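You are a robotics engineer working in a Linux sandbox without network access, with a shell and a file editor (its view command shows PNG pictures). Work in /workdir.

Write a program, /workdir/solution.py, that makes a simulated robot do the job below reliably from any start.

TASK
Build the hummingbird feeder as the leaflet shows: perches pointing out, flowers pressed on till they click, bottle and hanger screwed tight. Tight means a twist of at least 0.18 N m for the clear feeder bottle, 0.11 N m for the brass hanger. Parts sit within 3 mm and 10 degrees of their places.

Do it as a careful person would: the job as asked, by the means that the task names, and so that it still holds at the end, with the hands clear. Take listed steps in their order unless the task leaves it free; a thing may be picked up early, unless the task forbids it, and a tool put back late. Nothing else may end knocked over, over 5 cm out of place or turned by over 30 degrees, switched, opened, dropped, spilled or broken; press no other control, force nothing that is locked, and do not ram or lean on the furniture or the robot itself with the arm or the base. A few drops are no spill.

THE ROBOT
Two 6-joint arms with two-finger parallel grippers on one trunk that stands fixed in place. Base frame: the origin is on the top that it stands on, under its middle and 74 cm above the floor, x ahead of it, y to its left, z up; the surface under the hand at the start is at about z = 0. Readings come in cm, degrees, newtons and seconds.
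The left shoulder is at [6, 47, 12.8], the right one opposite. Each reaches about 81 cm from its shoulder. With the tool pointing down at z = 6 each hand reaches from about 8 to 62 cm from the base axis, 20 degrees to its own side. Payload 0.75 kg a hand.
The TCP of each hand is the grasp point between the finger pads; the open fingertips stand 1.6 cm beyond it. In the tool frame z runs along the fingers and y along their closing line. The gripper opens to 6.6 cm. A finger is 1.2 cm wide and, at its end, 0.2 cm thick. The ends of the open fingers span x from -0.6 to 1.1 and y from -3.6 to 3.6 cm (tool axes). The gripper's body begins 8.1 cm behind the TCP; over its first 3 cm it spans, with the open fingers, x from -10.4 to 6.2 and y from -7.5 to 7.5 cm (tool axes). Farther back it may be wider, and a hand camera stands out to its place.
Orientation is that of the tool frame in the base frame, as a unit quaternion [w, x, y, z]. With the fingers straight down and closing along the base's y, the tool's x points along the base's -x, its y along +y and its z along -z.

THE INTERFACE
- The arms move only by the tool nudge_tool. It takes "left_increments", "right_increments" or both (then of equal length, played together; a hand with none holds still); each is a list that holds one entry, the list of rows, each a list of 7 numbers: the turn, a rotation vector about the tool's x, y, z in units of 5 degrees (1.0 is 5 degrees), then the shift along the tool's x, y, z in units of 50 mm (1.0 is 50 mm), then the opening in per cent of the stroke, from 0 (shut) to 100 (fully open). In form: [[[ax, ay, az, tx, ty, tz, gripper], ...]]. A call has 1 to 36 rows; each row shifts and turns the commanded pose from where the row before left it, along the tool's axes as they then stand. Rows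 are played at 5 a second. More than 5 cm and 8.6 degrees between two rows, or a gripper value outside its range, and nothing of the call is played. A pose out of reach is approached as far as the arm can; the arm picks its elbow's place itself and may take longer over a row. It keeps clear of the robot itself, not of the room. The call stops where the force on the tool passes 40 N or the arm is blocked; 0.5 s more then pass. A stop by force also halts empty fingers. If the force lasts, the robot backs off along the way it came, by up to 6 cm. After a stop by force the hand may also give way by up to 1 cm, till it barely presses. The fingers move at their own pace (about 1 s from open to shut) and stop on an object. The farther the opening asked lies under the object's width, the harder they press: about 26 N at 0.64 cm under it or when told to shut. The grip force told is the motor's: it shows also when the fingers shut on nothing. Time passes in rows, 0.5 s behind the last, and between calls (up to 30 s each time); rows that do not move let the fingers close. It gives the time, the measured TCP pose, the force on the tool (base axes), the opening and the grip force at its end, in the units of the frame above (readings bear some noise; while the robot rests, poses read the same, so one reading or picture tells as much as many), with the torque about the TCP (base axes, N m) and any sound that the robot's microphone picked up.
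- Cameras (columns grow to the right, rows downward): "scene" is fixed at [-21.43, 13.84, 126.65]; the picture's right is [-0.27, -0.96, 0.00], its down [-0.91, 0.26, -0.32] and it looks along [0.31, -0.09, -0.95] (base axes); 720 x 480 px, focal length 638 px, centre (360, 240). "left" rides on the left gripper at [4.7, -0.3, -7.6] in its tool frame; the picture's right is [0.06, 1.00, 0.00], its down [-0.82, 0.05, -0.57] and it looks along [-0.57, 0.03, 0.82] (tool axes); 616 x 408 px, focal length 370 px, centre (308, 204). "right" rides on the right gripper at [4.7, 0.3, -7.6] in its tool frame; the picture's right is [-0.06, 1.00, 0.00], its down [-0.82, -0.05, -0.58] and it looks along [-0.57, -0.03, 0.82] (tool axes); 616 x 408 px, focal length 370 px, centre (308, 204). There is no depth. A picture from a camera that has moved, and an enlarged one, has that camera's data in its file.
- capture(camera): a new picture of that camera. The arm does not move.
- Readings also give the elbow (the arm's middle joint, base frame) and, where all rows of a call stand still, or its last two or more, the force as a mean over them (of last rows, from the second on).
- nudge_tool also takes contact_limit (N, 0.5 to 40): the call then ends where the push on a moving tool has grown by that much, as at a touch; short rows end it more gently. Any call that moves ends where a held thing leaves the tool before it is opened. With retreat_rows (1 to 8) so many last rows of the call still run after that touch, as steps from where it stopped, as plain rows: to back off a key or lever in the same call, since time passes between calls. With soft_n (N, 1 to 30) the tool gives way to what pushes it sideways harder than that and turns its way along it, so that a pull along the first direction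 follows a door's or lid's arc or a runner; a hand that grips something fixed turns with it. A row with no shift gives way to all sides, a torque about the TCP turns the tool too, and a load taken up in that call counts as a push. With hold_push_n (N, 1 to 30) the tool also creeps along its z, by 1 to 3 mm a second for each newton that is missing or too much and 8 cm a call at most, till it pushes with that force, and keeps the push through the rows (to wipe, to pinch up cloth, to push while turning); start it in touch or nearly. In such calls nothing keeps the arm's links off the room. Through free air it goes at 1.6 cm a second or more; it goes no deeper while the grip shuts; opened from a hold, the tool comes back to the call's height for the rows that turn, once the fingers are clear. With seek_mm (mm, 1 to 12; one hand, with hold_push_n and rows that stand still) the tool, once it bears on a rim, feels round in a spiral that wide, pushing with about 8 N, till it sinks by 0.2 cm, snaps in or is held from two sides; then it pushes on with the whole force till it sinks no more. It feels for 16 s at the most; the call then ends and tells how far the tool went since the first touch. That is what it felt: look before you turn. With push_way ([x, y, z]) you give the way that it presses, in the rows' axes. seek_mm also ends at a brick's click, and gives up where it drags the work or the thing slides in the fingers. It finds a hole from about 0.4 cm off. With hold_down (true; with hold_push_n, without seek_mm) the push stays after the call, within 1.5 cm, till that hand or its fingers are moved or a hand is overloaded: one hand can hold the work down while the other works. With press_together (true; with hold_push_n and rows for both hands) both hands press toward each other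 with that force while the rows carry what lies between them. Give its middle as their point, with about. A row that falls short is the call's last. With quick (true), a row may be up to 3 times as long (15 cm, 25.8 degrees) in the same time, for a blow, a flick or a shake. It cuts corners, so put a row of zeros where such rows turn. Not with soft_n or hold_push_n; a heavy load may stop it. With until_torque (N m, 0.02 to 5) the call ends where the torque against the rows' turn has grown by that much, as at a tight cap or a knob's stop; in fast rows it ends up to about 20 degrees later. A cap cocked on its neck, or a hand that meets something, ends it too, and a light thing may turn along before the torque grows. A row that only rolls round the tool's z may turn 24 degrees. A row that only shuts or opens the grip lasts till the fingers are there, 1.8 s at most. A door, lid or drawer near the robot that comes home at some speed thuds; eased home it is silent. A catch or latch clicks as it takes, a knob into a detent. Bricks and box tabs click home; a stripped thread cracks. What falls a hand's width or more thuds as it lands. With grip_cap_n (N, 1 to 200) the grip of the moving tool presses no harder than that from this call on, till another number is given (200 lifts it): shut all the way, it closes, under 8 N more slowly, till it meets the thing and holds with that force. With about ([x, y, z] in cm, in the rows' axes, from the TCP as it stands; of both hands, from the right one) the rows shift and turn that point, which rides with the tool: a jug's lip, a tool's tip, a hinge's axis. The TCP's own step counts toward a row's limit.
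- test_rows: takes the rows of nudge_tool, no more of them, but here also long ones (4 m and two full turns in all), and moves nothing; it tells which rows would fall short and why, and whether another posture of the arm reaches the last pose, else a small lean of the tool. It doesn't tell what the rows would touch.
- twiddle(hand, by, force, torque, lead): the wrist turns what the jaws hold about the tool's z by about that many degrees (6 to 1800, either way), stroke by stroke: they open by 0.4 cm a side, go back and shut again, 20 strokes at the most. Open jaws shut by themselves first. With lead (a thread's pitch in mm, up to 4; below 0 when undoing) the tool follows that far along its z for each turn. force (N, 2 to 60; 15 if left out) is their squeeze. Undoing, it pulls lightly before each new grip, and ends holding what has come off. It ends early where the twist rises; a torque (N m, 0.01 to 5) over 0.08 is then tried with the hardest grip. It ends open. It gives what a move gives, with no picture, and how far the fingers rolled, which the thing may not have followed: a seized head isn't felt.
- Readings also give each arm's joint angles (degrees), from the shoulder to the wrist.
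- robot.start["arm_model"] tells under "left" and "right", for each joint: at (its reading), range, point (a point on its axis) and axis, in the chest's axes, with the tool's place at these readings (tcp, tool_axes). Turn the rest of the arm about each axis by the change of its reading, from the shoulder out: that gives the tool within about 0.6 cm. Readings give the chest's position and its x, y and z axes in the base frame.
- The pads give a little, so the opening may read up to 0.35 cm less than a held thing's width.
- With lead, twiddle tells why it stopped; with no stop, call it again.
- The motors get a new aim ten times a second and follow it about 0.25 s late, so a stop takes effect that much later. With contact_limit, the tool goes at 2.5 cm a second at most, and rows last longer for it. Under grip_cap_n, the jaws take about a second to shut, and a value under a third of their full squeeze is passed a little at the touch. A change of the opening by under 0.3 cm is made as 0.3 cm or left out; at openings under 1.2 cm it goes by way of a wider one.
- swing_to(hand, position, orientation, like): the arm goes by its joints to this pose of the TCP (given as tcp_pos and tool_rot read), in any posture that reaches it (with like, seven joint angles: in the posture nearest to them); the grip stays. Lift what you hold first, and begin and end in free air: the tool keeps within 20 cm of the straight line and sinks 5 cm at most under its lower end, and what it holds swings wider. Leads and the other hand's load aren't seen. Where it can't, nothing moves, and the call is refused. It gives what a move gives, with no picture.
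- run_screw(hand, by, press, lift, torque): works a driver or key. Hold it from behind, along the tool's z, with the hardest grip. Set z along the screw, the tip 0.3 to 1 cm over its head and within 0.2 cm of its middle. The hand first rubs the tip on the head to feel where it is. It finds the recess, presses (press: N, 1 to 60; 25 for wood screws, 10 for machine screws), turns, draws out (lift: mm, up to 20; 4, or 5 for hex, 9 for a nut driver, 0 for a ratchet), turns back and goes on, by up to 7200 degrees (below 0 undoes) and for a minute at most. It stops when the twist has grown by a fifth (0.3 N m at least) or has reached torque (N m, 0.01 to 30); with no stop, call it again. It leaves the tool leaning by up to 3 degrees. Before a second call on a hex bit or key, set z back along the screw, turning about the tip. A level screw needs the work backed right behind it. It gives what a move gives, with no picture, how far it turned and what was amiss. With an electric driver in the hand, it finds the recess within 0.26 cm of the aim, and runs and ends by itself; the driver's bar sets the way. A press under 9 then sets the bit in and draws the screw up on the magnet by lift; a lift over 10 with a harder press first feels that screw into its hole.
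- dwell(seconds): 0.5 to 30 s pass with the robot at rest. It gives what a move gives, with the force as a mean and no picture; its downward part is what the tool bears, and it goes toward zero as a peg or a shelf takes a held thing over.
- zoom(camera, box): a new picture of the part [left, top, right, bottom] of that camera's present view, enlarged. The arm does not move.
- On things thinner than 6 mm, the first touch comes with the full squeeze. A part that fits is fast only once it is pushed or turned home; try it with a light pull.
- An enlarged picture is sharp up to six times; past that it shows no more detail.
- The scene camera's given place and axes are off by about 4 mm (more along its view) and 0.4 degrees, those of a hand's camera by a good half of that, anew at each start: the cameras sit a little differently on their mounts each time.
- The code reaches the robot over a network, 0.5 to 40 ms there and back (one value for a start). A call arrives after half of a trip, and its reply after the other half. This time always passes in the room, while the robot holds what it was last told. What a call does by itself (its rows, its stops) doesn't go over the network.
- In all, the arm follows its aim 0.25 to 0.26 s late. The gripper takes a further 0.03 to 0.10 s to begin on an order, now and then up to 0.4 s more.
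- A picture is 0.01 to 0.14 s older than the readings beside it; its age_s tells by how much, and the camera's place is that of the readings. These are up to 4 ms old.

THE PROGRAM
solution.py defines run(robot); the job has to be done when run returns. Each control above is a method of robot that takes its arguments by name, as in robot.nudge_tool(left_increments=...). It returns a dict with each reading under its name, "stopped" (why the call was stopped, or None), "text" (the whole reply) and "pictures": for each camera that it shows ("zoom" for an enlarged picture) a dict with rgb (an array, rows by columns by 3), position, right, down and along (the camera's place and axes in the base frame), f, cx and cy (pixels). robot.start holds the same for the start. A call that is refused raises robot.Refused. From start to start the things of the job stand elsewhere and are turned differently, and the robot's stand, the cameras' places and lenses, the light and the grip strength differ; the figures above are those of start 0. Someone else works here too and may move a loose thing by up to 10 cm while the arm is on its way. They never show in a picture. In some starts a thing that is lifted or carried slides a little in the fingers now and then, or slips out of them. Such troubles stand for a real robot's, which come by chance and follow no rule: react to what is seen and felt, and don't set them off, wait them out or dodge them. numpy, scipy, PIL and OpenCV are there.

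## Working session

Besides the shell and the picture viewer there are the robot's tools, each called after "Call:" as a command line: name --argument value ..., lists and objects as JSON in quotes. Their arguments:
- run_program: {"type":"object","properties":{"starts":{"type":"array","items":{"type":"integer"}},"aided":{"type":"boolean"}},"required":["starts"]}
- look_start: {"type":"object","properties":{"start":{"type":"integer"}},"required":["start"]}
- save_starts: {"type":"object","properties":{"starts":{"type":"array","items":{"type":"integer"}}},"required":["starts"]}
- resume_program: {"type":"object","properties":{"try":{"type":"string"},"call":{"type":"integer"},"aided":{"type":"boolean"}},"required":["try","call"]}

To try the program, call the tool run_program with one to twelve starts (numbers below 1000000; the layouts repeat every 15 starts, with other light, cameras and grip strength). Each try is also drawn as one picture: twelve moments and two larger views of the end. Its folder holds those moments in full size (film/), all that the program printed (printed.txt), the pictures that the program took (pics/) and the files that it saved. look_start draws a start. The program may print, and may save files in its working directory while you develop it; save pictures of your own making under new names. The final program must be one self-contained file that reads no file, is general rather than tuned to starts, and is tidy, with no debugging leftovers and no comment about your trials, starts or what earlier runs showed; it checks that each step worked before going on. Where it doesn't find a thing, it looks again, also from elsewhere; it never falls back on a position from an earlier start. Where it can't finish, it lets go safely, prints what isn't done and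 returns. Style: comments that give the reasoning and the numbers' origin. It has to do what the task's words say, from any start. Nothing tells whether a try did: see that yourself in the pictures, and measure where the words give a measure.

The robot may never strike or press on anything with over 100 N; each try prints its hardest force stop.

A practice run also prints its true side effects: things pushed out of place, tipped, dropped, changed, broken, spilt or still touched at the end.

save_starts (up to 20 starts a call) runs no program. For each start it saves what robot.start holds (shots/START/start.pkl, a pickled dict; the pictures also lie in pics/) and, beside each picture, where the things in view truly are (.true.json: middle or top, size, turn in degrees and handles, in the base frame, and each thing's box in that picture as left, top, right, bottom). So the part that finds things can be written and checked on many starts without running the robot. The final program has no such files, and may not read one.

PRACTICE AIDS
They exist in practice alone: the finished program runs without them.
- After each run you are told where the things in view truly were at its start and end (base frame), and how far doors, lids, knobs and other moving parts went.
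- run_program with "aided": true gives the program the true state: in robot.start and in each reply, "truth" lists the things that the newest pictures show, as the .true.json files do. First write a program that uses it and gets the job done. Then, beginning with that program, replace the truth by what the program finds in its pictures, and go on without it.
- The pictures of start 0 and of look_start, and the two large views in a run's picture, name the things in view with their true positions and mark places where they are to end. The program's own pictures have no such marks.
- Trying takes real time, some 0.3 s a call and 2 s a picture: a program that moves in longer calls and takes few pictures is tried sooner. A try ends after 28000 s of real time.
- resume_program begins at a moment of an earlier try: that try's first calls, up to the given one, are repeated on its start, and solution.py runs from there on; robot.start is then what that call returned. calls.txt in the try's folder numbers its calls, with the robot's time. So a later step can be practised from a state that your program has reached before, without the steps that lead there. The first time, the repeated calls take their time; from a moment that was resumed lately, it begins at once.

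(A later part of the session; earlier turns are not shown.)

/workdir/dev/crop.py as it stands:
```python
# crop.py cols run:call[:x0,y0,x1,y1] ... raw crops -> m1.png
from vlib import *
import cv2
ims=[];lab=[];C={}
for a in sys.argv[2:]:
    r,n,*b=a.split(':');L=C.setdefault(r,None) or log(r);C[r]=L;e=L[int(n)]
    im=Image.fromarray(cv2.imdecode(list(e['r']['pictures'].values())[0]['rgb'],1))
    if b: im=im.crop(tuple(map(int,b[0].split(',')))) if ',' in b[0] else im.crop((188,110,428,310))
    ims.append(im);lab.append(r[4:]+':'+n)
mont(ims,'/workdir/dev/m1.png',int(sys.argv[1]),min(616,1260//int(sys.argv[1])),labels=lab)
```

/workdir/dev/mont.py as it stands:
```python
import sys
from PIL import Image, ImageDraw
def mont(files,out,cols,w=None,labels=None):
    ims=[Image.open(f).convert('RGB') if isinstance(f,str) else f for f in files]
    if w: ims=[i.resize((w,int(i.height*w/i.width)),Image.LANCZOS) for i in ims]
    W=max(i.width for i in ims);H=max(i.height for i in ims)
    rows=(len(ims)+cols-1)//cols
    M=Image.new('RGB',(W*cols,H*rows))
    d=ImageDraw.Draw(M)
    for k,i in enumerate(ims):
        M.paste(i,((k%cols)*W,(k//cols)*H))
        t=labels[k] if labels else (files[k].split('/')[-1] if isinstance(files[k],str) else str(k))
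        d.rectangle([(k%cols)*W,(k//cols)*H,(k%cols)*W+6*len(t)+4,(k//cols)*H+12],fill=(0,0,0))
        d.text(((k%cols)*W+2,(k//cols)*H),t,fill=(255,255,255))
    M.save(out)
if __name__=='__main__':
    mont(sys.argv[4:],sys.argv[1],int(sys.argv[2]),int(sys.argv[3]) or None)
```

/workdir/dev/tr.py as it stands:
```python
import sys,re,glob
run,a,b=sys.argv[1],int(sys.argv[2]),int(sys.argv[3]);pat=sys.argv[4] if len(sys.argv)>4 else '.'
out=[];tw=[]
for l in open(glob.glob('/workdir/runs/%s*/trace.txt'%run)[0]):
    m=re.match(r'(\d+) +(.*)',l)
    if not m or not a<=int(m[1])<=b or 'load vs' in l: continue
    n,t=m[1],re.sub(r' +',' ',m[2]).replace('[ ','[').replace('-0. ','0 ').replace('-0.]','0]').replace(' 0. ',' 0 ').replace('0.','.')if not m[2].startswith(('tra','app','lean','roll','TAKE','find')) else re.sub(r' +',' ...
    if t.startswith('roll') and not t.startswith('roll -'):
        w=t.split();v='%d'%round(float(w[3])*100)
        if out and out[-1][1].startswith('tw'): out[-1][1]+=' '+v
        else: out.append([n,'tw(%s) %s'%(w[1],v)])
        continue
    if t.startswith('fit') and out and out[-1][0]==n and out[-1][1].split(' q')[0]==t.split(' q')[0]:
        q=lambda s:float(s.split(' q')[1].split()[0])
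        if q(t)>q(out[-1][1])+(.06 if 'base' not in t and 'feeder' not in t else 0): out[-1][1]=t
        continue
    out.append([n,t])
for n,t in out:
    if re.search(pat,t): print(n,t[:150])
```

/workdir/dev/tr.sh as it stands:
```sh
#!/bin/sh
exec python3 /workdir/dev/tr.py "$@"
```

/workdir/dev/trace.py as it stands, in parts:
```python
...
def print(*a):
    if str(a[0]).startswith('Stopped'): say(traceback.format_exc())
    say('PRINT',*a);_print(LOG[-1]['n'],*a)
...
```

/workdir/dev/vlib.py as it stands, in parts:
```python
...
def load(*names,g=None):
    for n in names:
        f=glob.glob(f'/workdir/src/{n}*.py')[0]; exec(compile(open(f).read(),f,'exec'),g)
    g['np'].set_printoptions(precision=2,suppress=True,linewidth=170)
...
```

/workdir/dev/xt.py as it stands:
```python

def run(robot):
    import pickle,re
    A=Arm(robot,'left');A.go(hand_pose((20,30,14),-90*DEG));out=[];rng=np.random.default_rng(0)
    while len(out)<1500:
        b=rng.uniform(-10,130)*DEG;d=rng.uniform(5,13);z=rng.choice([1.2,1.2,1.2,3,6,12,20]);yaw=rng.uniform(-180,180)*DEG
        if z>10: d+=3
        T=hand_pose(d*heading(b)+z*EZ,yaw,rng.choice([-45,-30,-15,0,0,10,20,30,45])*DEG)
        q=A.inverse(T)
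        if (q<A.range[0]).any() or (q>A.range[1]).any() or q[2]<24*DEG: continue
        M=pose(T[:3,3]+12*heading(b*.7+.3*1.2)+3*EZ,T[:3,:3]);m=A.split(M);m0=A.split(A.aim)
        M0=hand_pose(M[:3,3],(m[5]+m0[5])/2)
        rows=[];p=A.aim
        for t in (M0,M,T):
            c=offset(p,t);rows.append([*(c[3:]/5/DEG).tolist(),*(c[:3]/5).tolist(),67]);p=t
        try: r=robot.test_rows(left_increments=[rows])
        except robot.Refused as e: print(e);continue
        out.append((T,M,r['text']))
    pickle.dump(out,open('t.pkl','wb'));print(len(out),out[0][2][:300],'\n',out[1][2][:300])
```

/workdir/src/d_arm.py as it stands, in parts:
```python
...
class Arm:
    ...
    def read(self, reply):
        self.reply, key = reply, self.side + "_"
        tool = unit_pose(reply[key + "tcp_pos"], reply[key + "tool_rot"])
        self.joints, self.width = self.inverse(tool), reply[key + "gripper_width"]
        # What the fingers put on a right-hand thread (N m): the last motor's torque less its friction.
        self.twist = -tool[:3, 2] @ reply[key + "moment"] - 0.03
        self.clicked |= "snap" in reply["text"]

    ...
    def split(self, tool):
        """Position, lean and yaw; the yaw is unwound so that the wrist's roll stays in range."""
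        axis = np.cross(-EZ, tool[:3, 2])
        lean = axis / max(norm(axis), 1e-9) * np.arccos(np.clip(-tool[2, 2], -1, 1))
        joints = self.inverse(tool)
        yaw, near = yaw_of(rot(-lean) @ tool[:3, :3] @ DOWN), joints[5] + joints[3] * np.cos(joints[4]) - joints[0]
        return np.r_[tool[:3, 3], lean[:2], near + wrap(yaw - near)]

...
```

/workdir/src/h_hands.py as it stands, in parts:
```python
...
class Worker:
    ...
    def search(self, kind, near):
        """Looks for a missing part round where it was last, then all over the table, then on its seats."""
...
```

```bash
cd /workdir; sed -i 's|glob.glob(f./workdir/runs/{run}\*/log.pkl.)\[0\]|sorted(glob.glob(f"/workdir/runs/{run}*/log.pkl"),key=len)[0]|' dev/vlib.py; grep -n glob dev/tr.py dev/vlib.py; dev/tr.sh 049_start10 696 830 | cut -c1-170 | grep -E "anyhow|truth|blobs|fit h" | head -24
```

```text
dev/tr.py:1:import sys,re,glob
dev/tr.py:4:for l in open(glob.glob('/workdir/runs/%s*/trace.txt'%run)[0]):
dev/vlib.py:1:import pickle,sys,glob
dev/vlib.py:7:        f=glob.glob(f'/workdir/src/{n}*.py')[0]; exec(compile(open(f).read(),f,'exec'),g)
dev/vlib.py:23:def log(run): return pickle.load(open(sorted(glob.glob(f"/workdir/runs/{run}*/log.pkl"),key=len)[0],'rb'))
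704 blobs [28. 4.5 1. ]
711 blobs [28.5 4.8 .8]
711 anyhow hanger 3 [28.5 4.75 .8 ] -> None 16s
711 truth []
740 blobs [-1.2 -1. 16.7] [21.8 -.2 16.7]
744 blobs
744 anyhow hanger 2 [-1.25 -1. 16.73] -> None 9s
744 truth []
751 blobs [22. 0 18.5]
751 anyhow hanger 3 [22. 0 18.53] -> None 21s
751 truth [('hanger', [21.8, .2, 18.1], 0)]
759 blobs [21.8 0 18.9]
759 anyhow hanger 3 [21.75 0 18.93] -> None 17s
759 truth [('hanger', [21.8, .2, 18.1], 0)]
767 blobs [28. 4.5 1. ]
774 blobs [28.5 4.8 .8]
774 anyhow hanger 3 [28.5 4.75 .8 ] -> None 14s
774 truth []
803 blobs [-1.5 -1. 16.7] [21.8 0 16.7]
807 blobs
807 anyhow hanger 2 [-1.5 -1. 16.73] -> None 8s
807 truth []
814 blobs [21.8 0 18.9]
814 anyhow hanger 3 [21.75 0 18.93] -> None 17s
```

```bash
cd /workdir; sed -i "s|glob.glob('/workdir/runs/%s\*/trace.txt'%run)\[0\]|sorted(glob.glob('/workdir/runs/%s*/trace.txt'%run),key=len)[0]|" dev/tr.py; dev/tr.sh 049_start1 338 364 | cut -c1-250 | grep -vE "fit base"; echo; dev/tr.sh 049_start13 284 298 | cut -c1-200 | grep -vE "fit base|travel";  echo; dev/tr.sh 049_start4 536 561 | cut -c1-200 | grep -vE "fit base|travel"
```

```text
339 travel left p[17.1 5.5 23.4] e[-3.5 -2.6 -0.4] F[-4. 9.9 -5.3] w6.61 yaw 0
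340 SEARCH flower [5.38 23.26 9.19]
341 travel left p[5.4 24. 25.4] e[-1.1 2.6 -0.4] F[1. -5.7 2.8] w6.61 yaw 0
343 travel left p[5.3 22.7 25.4] e[0.1 -1. -0.6] F[1.6 3. -2.5] w6.61 yaw -180
345 travel left p[5.9 22.9 25.2] e[1.2 -0.3 -1.8] F[-0.3 6. -5. ] w6.61 yaw -120
346 find flower (14.2 7.4)
346 blobs [-3.5 31.2 1. ]
347 travel left p[-6.4 31.6 10.6] e[2.9 -1.3 -0.8] F[-0.9 -0.6 5. ] w6.61 yaw 0
349 travel left p[-1.3 29.4 10.6] e[-2.2 1.3 -1. ] F[-0.8 1.9 -0.9] w6.61 yaw -210
351 travel left p[-4.5 34. 10.8] e[1.1 -2. 1.2] F[-3.9 -4.7 0.2] w6.61 yaw -60
352 blobs [-3.5 31.2 1.2]
352 anyhow flower 3 [-3.5 31.25 1.2 ] -> [-2.83 3.92 .79] tilt 73 5s
352 fit flower q.96 [0 0 0 0 .1 0 ]
352 truth [('flower', [-3.0, 31.1, 1.1], 73)]
352 ADD flower cpu 53
352 SHIFT flower
352 TAKE flower left [-2.83 30.92] pitch 27 lean -46
353 !! None left hand out of reach, approached as far as the arm can: row 11 (row 11: the arm would meet the robot's body; short by .5 cm and 5.0 degrees)
353 PRINT Trouble: the left arm was stopped: out of reach.
353 RECOVER
355 grip 4.4 w 4.39 .0
357 travel left p[16.6 5.8 23.2] e[-3.3 0.4 -2.2] F[-4.2 8.8 -6.1] w6.61 yaw 60
358 ADD flower cpu 55
358 SHIFT flower
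358 TAKE flower left [-2.83 30.92] pitch 27 lean -46
359 travel left p[-8. 32. 5.7] e[-0.4 -4.5 1.2] F[6. 1.3 0.3] w4.39 yaw -16
360 fit flower q.82 [1. .2 .7 -.3 0 -.4]
361 !! None left hand out of reach, approached as far as the arm can: row 1 (row 1: the arm would meet the robot's body; short by 1.2 cm and 1.0 degrees)
361 PRINT Trouble: the left arm was stopped: out of reach.
361 RECOVER
363 grip 4.4 w 4.39 .0

284 grip 3.8 w 3.82 .0
287 SEARCH flower [11.14 18.17 9.23]
293 find flower (2.3 10.0) (3.5 33.5) (8.6 32.4)
298 blobs [8.8 32.8 .4]
298 anyhow flower 2 [8.75 32.75 .4 ] -> [8.58 32.75 1.52] tilt 178 5s
298 fit flower q.90 [.1 .1 0 -.1 .2 0 ]
298 truth [('flower', [3.4, 33.6, .8], 0), ('flower', [8.6, 32.9, .8], 180)]
298 blobs
298 ADD flower cpu 73
298 SHIFT flower
298 PRINT Trouble: the flower is out of reach.
298 RECOVER

536 grip 6.6 w 6.57 .1
539 SEARCH bottle [18.44 .65 16.98]
548 find bottle 
548 blobs [33.8 4.8 1. ] [32.8 -6.5 3.6]
553 blobs [33.5 3. 3.2]
553 anyhow bottle 2 [33.5 3. 3.2] -> None 5s
553 truth [('bottle', [34.7, -1.0, 2.8], 90)]
561 blobs [36. -7.5 3.8]
561 anyhow bottle 3 [36. -7.5 3.79] -> [36.25 -8.02 2.79] tilt 89 5s
561 fit bottle q.69 [.1 .1 -.1 -.6 .7 0 ]
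561 truth [('bottle', [34.7, -1.0, 2.8], 90)]
561 ADD bottle cpu 105
561 SHIFT bottle
561 TAKE bottle left [36.25 -8.02] pitch 51 lean -38
561 PRINT Trouble: there is no free way for the left arm.
561 RECOVER
```

```bash
cd /workdir; dev/tr.sh 049_start8 578 660 | cut -c1-170 | grep -vE "fit base|fit feeder|blobs"| grep -vE "travel.* w6.[56]" | head -48; echo; dev/tr.sh 049_start0 503 560 | cut -c1-170 | grep -E "anyhow|truth|TAKE|lean 2|PRINT"; grep -n "test_rows" dev/*.py | head -5
```

```text
578 grip 6.6 w 6.59 .1
581 SEARCH cup [19.58 12.16 16.75]
587 find cup (19.1 19.0)
593 anyhow cup 3 [19.25 18.75 1.2 ] -> [19.06 18.98 1.97] tilt 179 3s
593 fit cup q.96 [-.1 .1 0 .1 .1 0 ]
593 truth [('rd cup', [19.2, 19.2, 1.0], 0)]
593 ADD cup cpu 107
593 SHIFT cup
593 TAKE cup left [19.06 18.98] pitch -141 lean 38
595 fit cup q.93 [-.3 -.1 -.3 -.5 .2 .2]
598 approach x2 p[20.2 18.6 1.9] e[0.5 -1.8 -0.6] F[1.7 0. 4.1] w6.59
599 lean 0 p[20. 18.8 1.5] e[2.5 -1.1 0.5] F[6.9 -4.1 9.9] w6.59
600 grip 0 w 5.25 32.8
602 fit cup q.99 [-.1 -.4 -.2 -.1 .3 0 ]
603 travel left p[36.2 2.1 5.2] e[-1.8 1.4 -1.4] F[1.2 -1.2 3.3] w5.25 yaw -102
605 lean 2 p[36. -0.5 3.6] e[1.1 -0.4 -0.5] F[-6.64 6.02 6.02] w5.25
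607 grip 6.6 w 6.55 .0
608 !! None heard: thud, thud
609 fit cup q.00 [0 0 0 0 0 0]
609 PRINT Trouble: the cup does not stand yet.
609 RECOVER
610 !! None heard: thud
611 grip 6.6 w 6.55 .0
614 SEARCH cup [36.86 3.57 6.21]
616 find cup 
645 find cup 
652 anyhow cup 3 [19.07 -.51 14.75] -> [19.55 -1.49 12.62] tilt 101 9s
652 fit cup q.67 [. .1 0 0 0 . ]
652 truth []
652 ADD cup cpu 129
652 SHIFT cup
652 TAKE cup left [19.55 -1.49] pitch -47 lean 54
654 fit cup q.14 [.7 -1.2 -2.5 1.2 .9 0 ]
654 PRINT Trouble: the cup is no longer where it was.
654 RECOVER
656 grip 6.6 w 6.55 .2
659 SEARCH cup [16.63 4.29 15.95]

514 lean 2 p[15.5 -19.9 3.4] e[-0.2 0.2 -0.3] F[1.74 1.42 6.15] w5.24
518 PRINT Trouble: the cup does not stand yet.
535 anyhow cup 3 [14.25 -2. 2.8 ] -> [13.59 -19.86 2.61] tilt 92 5s
535 truth [('rd cup', [15.2, -19.8, 2.7], 90)]
535 TAKE cup right [13.59 -19.86] pitch -46 lean 46
548 lean 2 p[14. -20.4 1.9] e[-1.9 -1.3 -2.2] F[0.3 0.02 3.63] w5.33
552 TAKE cup right [13.71 -20.25] pitch 0 lean 0
dev/e2.py:5:        # The robot keeps a hand off this band round its arm's turret (mapped with test_rows).
dev/keep.py:721:# The robot won't let a hand into these bands round them (x, y, radius, middle, half height; mapped with test_rows).
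dev/x1.py:21:    print(robot.test_rows(left_increments=[[[0,0,0,3.0,0,0,0],[0,0,0,0,-2,0,0]]])['text'])
dev/xt.py:16:        try: r=robot.test_rows(left_increments=[rows])
```

```bash
cd /workdir; dev/tr.sh 049_start4 378 405 | cut -c1-150 | grep -vE "fit base|travel"; echo; dev/tr.sh 049_start13 168 205 | cut -c1-150 | grep -vE "travel"; cat dev/xt.py | sed -n 10,24p
```

```text
379 approach x4 p[18.8 9.7 5.4] e[-0.7 -0.7 0.5] F[0.8 -0.1 4.7] w2.31
380 fit flower q.75 [0 0 .1 -.1 -.2 -.1]
380 miss .17
383 approach x3 p[18.8 9.8 5.5] e[-0.3 0.2 0.8] F[0.3 -1.3 3.6] w2.31
384 fit flower q.76 [0 0 .2 -.1 -.2 -.1]
384 miss .03
385 lean 0 p[18.8 9.8 4.6] e[-0.8 0.3 -0.1] F[0.4 -1. 4.8] w2.31
386 lean 4 p[18.8 9.8 4.1] e[-0.6 0.1 0.1] F[0.45 -0.27 7.99] w2.31
387 lean 10 p[18.8 9.8 4.1] e[-0.6 0.1 -0.2] F[-0.54 1.33 11.43] w2.31
388 lean 15 p[18.8 9.8 4.1] e[-0.6 0.1 -0.3] F[0.66 -1.13 17.34] w2.31
389 lean 20 p[18.8 9.8 4.1] e[-0.8 0.1 -0.3] F[0.12 -0.3 19.84] w2.31
390 lean 25 p[18.8 9.8 4.1] e[-0.8 0.1 -0.3] F[-1.18 2.1 22.61] w2.31
390 PRINT Trouble: the flower did not click.
390 RECOVER
392 grip 3.8 w 3.8 .1
395 ADD flower cpu 78
397 fit flower q.96 [-.1 .4 .5 -.1 -.1 -3.7]
399 approach x1 p[19.1 8.8 4.4] e[0.3 -0.9 -0.4] F[0.8 -0.6 3.7] w3.80
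400 grip 0 w 2.41 33.1
401 lean 4 p[19.1 8.9 4.4] e[-0.1 -0.8 -0.2] F[0.8 -0.61 7.77] w2.41
402 lean 10 p[19.1 8.9 4.4] e[-0.1 -0.7 -0.2] F[1.41 -1.55 11.08] w2.41
403 lean 15 p[19.1 8.9 4.4] e[-0.2 -0.7 -0.3] F[0.16 0.65 14.06] w2.41
404 lean 20 p[19. 8.9 4.4] e[-0.5 -0.5 -0.4] F[0.94 -0.68 17.59] w2.41
405 !! None heard: snap
405 lean 25 p[19.1 8.9 4.3] e[-0.2 -0.6 -1.4] F[1.02 -0.58 21.09] w2.41

168 grip 0 w 1.48 3.5
170 fit perch q.88 [.3 .2 .6 -.2 -.3 -.1]
173 lean 2 p[16.2 25.9 2.3] e[0.4 0.4 0.1] F[-0.08 0.13 15.44] w1.48
175 grip 2.8 w 2.81 .1
177 fit perch q.87 [.2 -.1 .1 0 0 -.2]
177 ADD perch cpu 55
177 TAKE perch left [16.01 26.03] pitch -10 lean -10
179 fit perch q.86 [-.1 0 .1 0 . .1]
181 approach x1 p[16. 26.1 3. ] e[-0.2 0.3 -1.1] F[0.8 0.1 4.5] w3.60
182 lean 0 p[16. 26. 2.3] e[0.2 0.4 -0.7] F[0.7 -0.3 4.7] w3.60
183 grip 0 w 1.48 29.9
185 fit perch q.93 [-.6 -.1 .1 0 .3 .5]
187 fit perch q.94 [-.7 -.1 .1 0 .3 .4]
187 fit base q.00 [0 0 0 . 0 0]
187 PRINT Trouble: the base is no longer where it was.
187 RECOVER
191 fit base q.92 [.4 .3 -.5 0 0 -.3]
192 fit perch q.87 [-.6 0 . .1 .4 .3]
195 lean 2 p[22.1 30. 2.3] e[-0.1 0.5 -0.3] F[-0.97 -0.28 8.57] w1.48
197 grip 2.8 w 2.77 .1
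199 fit perch q.92 [-.5 0 -.1 0 0 0 ]
200 grip 2.8 w 2.77 .1
203 fit base q.95 [-.5 -.5 .1 0 . .1]
203 ADD perch cpu 57
203 TAKE perch left [21.95 30.07] pitch 0 lean 0
205 fit perch q.82 [.3 -.1 0 0 0 .1]
        if (q<A.range[0]).any() or (q>A.range[1]).any() or q[2]<24*DEG: continue
        M=pose(T[:3,3]+12*heading(b*.7+.3*1.2)+3*EZ,T[:3,:3]);m=A.split(M);m0=A.split(A.aim)
        M0=hand_pose(M[:3,3],(m[5]+m0[5])/2)
        rows=[];p=A.aim
        for t in (M0,M,T):
            c=offset(p,t);rows.append([*(c[3:]/5/DEG).tolist(),*(c[:3]/5).tolist(),67]);p=t
        try: r=robot.test_rows(left_increments=[rows])
        except robot.Refused as e: print(e);continue
        out.append((T,M,r['text']))
    pickle.dump(out,open('t.pkl','wb'));print(len(out),out[0][2][:300],'\n',out[1][2][:300])
```

```bash
cd /workdir; python3 - <<'E'
import re,glob
from collections import Counter,defaultdict
C=Counter();Q=defaultdict(list);click=Counter()
for r in sorted(glob.glob('runs/04[23569]_*/trace.txt')):
    T=open(r).read().split('\n');shift=False;cur=None
    for i,l in enumerate(T):
        if ' SHIFT ' in l and 'BASE' not in l: shift=True;cur=None
        if ' ADD ' in l: shift=False;cur=None
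        m=re.search(r'TAKE (\w+) .*pitch (-?\d+)',l)
        if m and not shift: cur=(m[1],int(m[2]));C[cur]+=1
        m=re.search(r'fit base q([\d.]+)',l)
        if m and cur: Q[cur].append(float(m[1]))
        if 'PRINT Trouble' in l and cur and 'INJ' not in l: C[cur+(l.split('Trouble: ')[1][:28],)]+=1;cur=None
        if 'heard: snap' in l:
            m=re.search(r'lean (\d+)',T[i+1]);click[m and int(m[1])]+=1
for k in sorted(C): print(k,C[k],('q base min %.2f med %.2f'%(min(Q[k]),sorted(Q[k])[len(Q[k])//2]) if Q[k] else ''))
print(click)
import pickle
o=pickle.load(open(glob.glob('runs/*/t.pkl')[0],'rb'))
print({t[2][:170] for t in o[:6]})
E
```

```text
('bottle', 0) 45 q base min 0.68 med 0.89
('bottle', 0, 'the bottle has slid in the f') 1 
('bottle', 0, 'the right arm was stopped: s') 1 
('cup', 0) 37 
('cup', 0, 'the cup sticks on its way do') 1 
('cup', 10) 7 
('flower', -10) 19 q base min 0.71 med 0.90
('flower', -10, 'the fingers missed the flowe') 1 
('flower', -10, 'the flower did not click.') 2 
('flower', -10, 'the flower will not go on.') 1 
('flower', 0) 179 q base min 0.62 med 0.91
('flower', 0, 'the fingers missed the flowe') 1 
('flower', 0, 'the flower did not click.') 2 
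('flower', 0, 'the flower is no longer wher') 4 
('flower', 10) 24 q base min 0.62 med 0.93
('flower', 10, 'the flower did not click.') 1 
('flower', 10, 'the flower is no longer wher') 1 
('flower', 20) 2 q base min 0.82 med 0.91
('flower', 30) 19 q base min 0.75 med 0.91
('gasket', -10) 7 q base min 0.74 med 0.90
('gasket', 0) 37 q base min 0.55 med 0.88
('gasket', 0, 'the right arm was stopped: s') 1 
('gasket', 10) 3 q base min 0.77 med 0.85
('hanger', 0) 48 
('hanger', 0, 'the hanger has slid in the f') 3 
('hanger', 0, 'the hanger is no longer wher') 1 
('hanger', 0, 'the right arm was stopped: s') 1 
('perch', -20) 8 q base min 0.90 med 0.96
('perch', -10) 70 q base min 0.00 med 0.96
('perch', -10, 'the base is no longer where ') 1 
('perch', -10, 'the fingers missed the perch') 1 
('perch', -10, 'the perch is not seen on its') 1 
('perch', 0) 24 q base min 0.86 med 0.97
('perch', 10) 124 q base min 0.56 med 0.93
('perch', 10, 'the perch is no longer where') 3 
('perch', 20) 18 q base min 0.49 med 0.89
('perch', 20, 'the perch is no longer where') 1 
('perch', 20, 'the perch is not seen on its') 5 
Counter({15: 147, 10: 51, 20: 30, None: 1, 25: 1})Traceback (most recent call last):
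  File "<stdin>", line 20, in <module>
IndexError: tuple index out of range
```

```bash
cd /workdir; grep -l "did not click" runs/04[23569]_*/trace.txt; for f in $(grep -l "did not click" runs/04[23]_*/trace.txt); do n=$(grep "did not click" $f | head -1 | cut -d' ' -f1); r=$(basename $(dirname $f)); dev/tr.sh $r $((n-4)) $((n+16)) | grep -E "lean|snap|grip 0" | cut -c1-100 | tail -9; echo; done; cd dev; python3 crop.py 3 049_start13:185 049_start13:187 049_start13:191
```

```text
runs/042_start131/trace.txt
runs/043_start132/trace.txt
runs/043_start134/trace.txt
runs/043_start141/trace.txt
runs/049_start4/trace.txt
277 lean 10 p[23.8 -0.2 3.9] e[0.2 0.5 -0.6] F[2.96 -6.28 15.24] w2.23
278 lean 15 p[23.8 -0.2 3.8] e[0.1 0.4 -0.7] F[-3.32 5.64 16.18] w2.23
279 lean 20 p[23.8 -0.2 3.8] e[-0.1 0.4 -0.7] F[0.85 -4.11 21.43] w2.23
291 grip 0 w 2.45 25.2
292 lean 4 p[23.5 -0.6 4.4] e[0.4 -0.2 0.3] F[0.7 0.4 9.43] w2.45
293 lean 10 p[23.5 -0.6 4.4] e[0.4 -0.2 0.3] F[0. 1.97 11.79] w2.45
294 lean 15 p[23.5 -0.6 4.4] e[0.3 -0.3 0.1] F[-0.9 3.49 15.27] w2.45
295 !! None heard: snap
295 lean 20 p[23.4 -0.6 4.3] e[-0. 0.1 -0.5] F[2.27 -5.37 20.33] w2.45

246 lean 0 p[17.1 -1.5 4.9] e[0.1 -0.4 0.5] F[0.8 -0.5 3.9] w2.42
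247 lean 4 p[17.1 -1.5 4.5] e[-0.4 -0.4 1.1] F[-1.37 5.83 6.62] w2.42
248 lean 10 p[17.1 -1.5 4.5] e[-0.3 -0.3 1. ] F[0.57 0.66 11.83] w2.42
249 lean 15 p[17.1 -1.5 4.5] e[-0.3 -0.3 0.9] F[0.8 -1.58 15.23] w2.42
250 lean 20 p[17.1 -1.5 4.4] e[-0.3 -0.3 0.8] F[1.91 -7.08 18.57] w2.42
251 !! None heard: snap
260 grip 0 w 2.45 33.3
261 lean 4 p[17.5 -1.2 4.4] e[-0.1 -0. 0.6] F[-1.17 9.04 7.61] w2.45
265 TAKE flower left [3.4 8.59] pitch 30 lean 30

228 lean 10 p[12.6 4.2 4.4] e[-1.1 0.2 0.7] F[0.39 -0.97 9. ] w2.46
229 lean 15 p[12.6 4.2 4.4] e[-1.1 0.2 0.7] F[0.62 -0.65 9.28] w2.46
230 lean 20 p[12.6 4.2 4.4] e[-1.1 0.2 0.8] F[0.28 -0.38 9.26] w2.46
241 grip 0 w 2.44 27.6
242 lean 4 p[13.5 3.7 4.6] e[-1.1 0.6 1.6] F[0.24 -0.96 9.24] w2.44
243 lean 10 p[13.5 3.7 4.6] e[-1.1 0.6 1.5] F[0.3 -1.33 13.35] w2.44
244 lean 15 p[13.5 3.7 4.6] e[-1.2 0.7 1.3] F[0.13 -0.13 16.63] w2.44
245 !! None head pan, tilt: [1.1, 68.8] | heard: snap
245 lean 20 p[13.5 3.8 4.4] e[-0.8 0.9 0.2] F[0.24 0.04 17.11] w2.44

360 lean 10 p[17.1 -2.6 4.1] e[-0.6 -1.2 2.2] F[0.35 0.19 11.61] w2.21
361 lean 15 p[17.1 -2.6 4.1] e[-0.6 -1.1 2. ] F[0.56 -0.31 15.03] w2.21
362 lean 20 p[17.1 -2.5 4.1] e[-0.8 -0.6 1.9] F[0.52 1.17 16.5 ] w2.21
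372 grip 0 w 2.41 28.4
373 lean 4 p[16.9 -2.3 4.4] e[0.2 0.5 -0.3] F[0.12 0.51 8.27] w2.41
374 lean 10 p[16.9 -2.3 4.4] e[0.2 0.5 -0.4] F[0.75 -3.03 13.38] w2.41
375 lean 15 p[16.9 -2.3 4.4] e[0.2 0.6 -0.5] F[-0.5 1.42 15.26] w2.41
376 !! None head pan, tilt: [7.3, 68.8] | heard: snap
376 lean 20 p[16.9 -2.3 4.3] e[0.3 0.9 -1.2] F[0.2 1.49 16.77] w2.41
```

View /workdir/dev/m1.png

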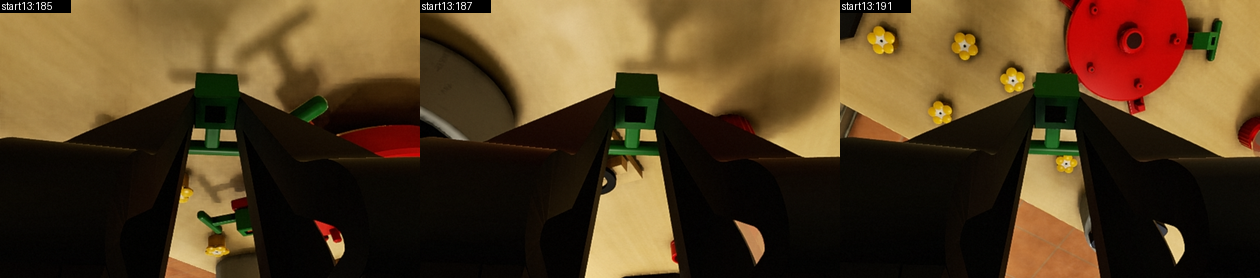

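```bash
cd /workdir; grep -E "^(18[4-9]|19[01]|15[0-9]|16[0-7]) " runs/049_start13/trace.txt | grep -vE "approach|lean|grip" | cut -c1-150; python3 - <<'E'
import pickle
o=pickle.load(open(__import__('glob').glob('runs/*/t.pkl')[0],'rb'))
s=[x[-1] for x in o];print(len(s));print(s[0][:300]);print([x for x in s if 'short' in x][0][:400])
E
```

```text
150    travel left p[22.6  2.6  6.6] e[-3.3  0.6 -3. ] F[0.4 0.2 3.2] w1.48 yaw -37
151       fit perch q0.69 [ 0.8 -0.   0.3  0.  -0.3  0.1]
151       fit perch q0.59 [ 1.9 -0.1  1.3  0.3  5.4  0.4]
151      load vs taken [ 0.8 -0.   0.3  0.  -0.3  0.1]
151       fit base q0.84 [-0.4 -0.8  0.6 -0.  -0.  -0.3]
151      miss 0.46
156       fit perch q0.62 [ 0.9 -0.1  0.1  0.2 -0.1  0.3]
156       fit perch q0.60 [ 1.4 -0.1 -0.8  0.6 -0.6  0.5]
156      load vs taken [ 0.9 -0.1  0.1  0.2 -0.1  0.3]
156       fit base q0.90 [-0.2  0.2  0.8 -0.  -0.   0.2]
156      miss 0.06
162       fit base q0.98 [ 0.1  0.1  0.3 -0.  -0.  -0.2]
162       fit perch q0.72 [ 0.3  0.4 -2.6 -0.2  0.6  0.4]
162 ADD perch cpu 54
162 SHIFT perch
163    travel left p[10.5 18.9  7.6] e[ 0.3 -1.2  2.4] F[ 1.5 -8.3 -0.6] w3.60 yaw 1
164       fit perch q0.89 [ 0.3  0.3  0.2 -0.  -0.  -0.3]
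185       fit perch q0.93 [-0.6 -0.1  0.1  0.   0.3  0.5]
185       fit perch q0.90 [-0.9 -0.1  0.6  0.   0.6  0.6]
185      load vs taken [-0.6 -0.1  0.1  0.   0.3  0.5]
186    travel left p[14.   0.3  7. ] e[-4.1  2.5 -0.7] F[-0.4  1.   4.3] w1.48 yaw -109
187       fit perch q0.94 [-0.7 -0.1  0.1 -0.   0.3  0.4]
187       fit perch q0.91 [-1.  -0.2  0.6 -0.1  0.6  0.6]
187      load vs taken [-0.7 -0.1  0.1 -0.   0.3  0.4]
187       fit base q0.00 [-0. -0.  0.  0.  0. -0.]
187       fit base q0.00 [-0. -0.  0.  0.  0. -0.]
187       fit base q0.00 [0. 0. 0. 0. 0. 0.]
187 PRINT Trouble: the base is no longer where it was.
187 RECOVER
190    travel left p[10.  18.  20.9] e[2.5 0.3 2.5] F[-0.3 -8.7  0.7] w1.48 yaw -150
191       fit base q0.01 [-0.6  0.5 -0.  -0.  -0.  -0. ]
191       fit base q0.03 [-9.6  0.8  0.   0.  -0.  -3.9]
191       fit base q0.03 [-0.1  0.1 -0.  -0.  -0.   0.1]
191       fit base q0.92 [ 0.4  0.3 -0.5  0.  -0.  -0.3]
866
left hand would fall short: row 3 (row 3: the arm would meet the robot's body; short by 6.8 cm and 0.0 degrees; no clear posture reaches the last pose from here; it does with the tool turned by [19.0, 23.0, 0.0] degrees about the base axes)
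left hand would fall short: row 3 (row 3: the arm would meet the robot's body; short by 6.8 cm and 0.0 degrees; no clear posture reaches the last pose from here; it does with the tool turned by [19.0, 23.0, 0.0] degrees about the base axes)
```

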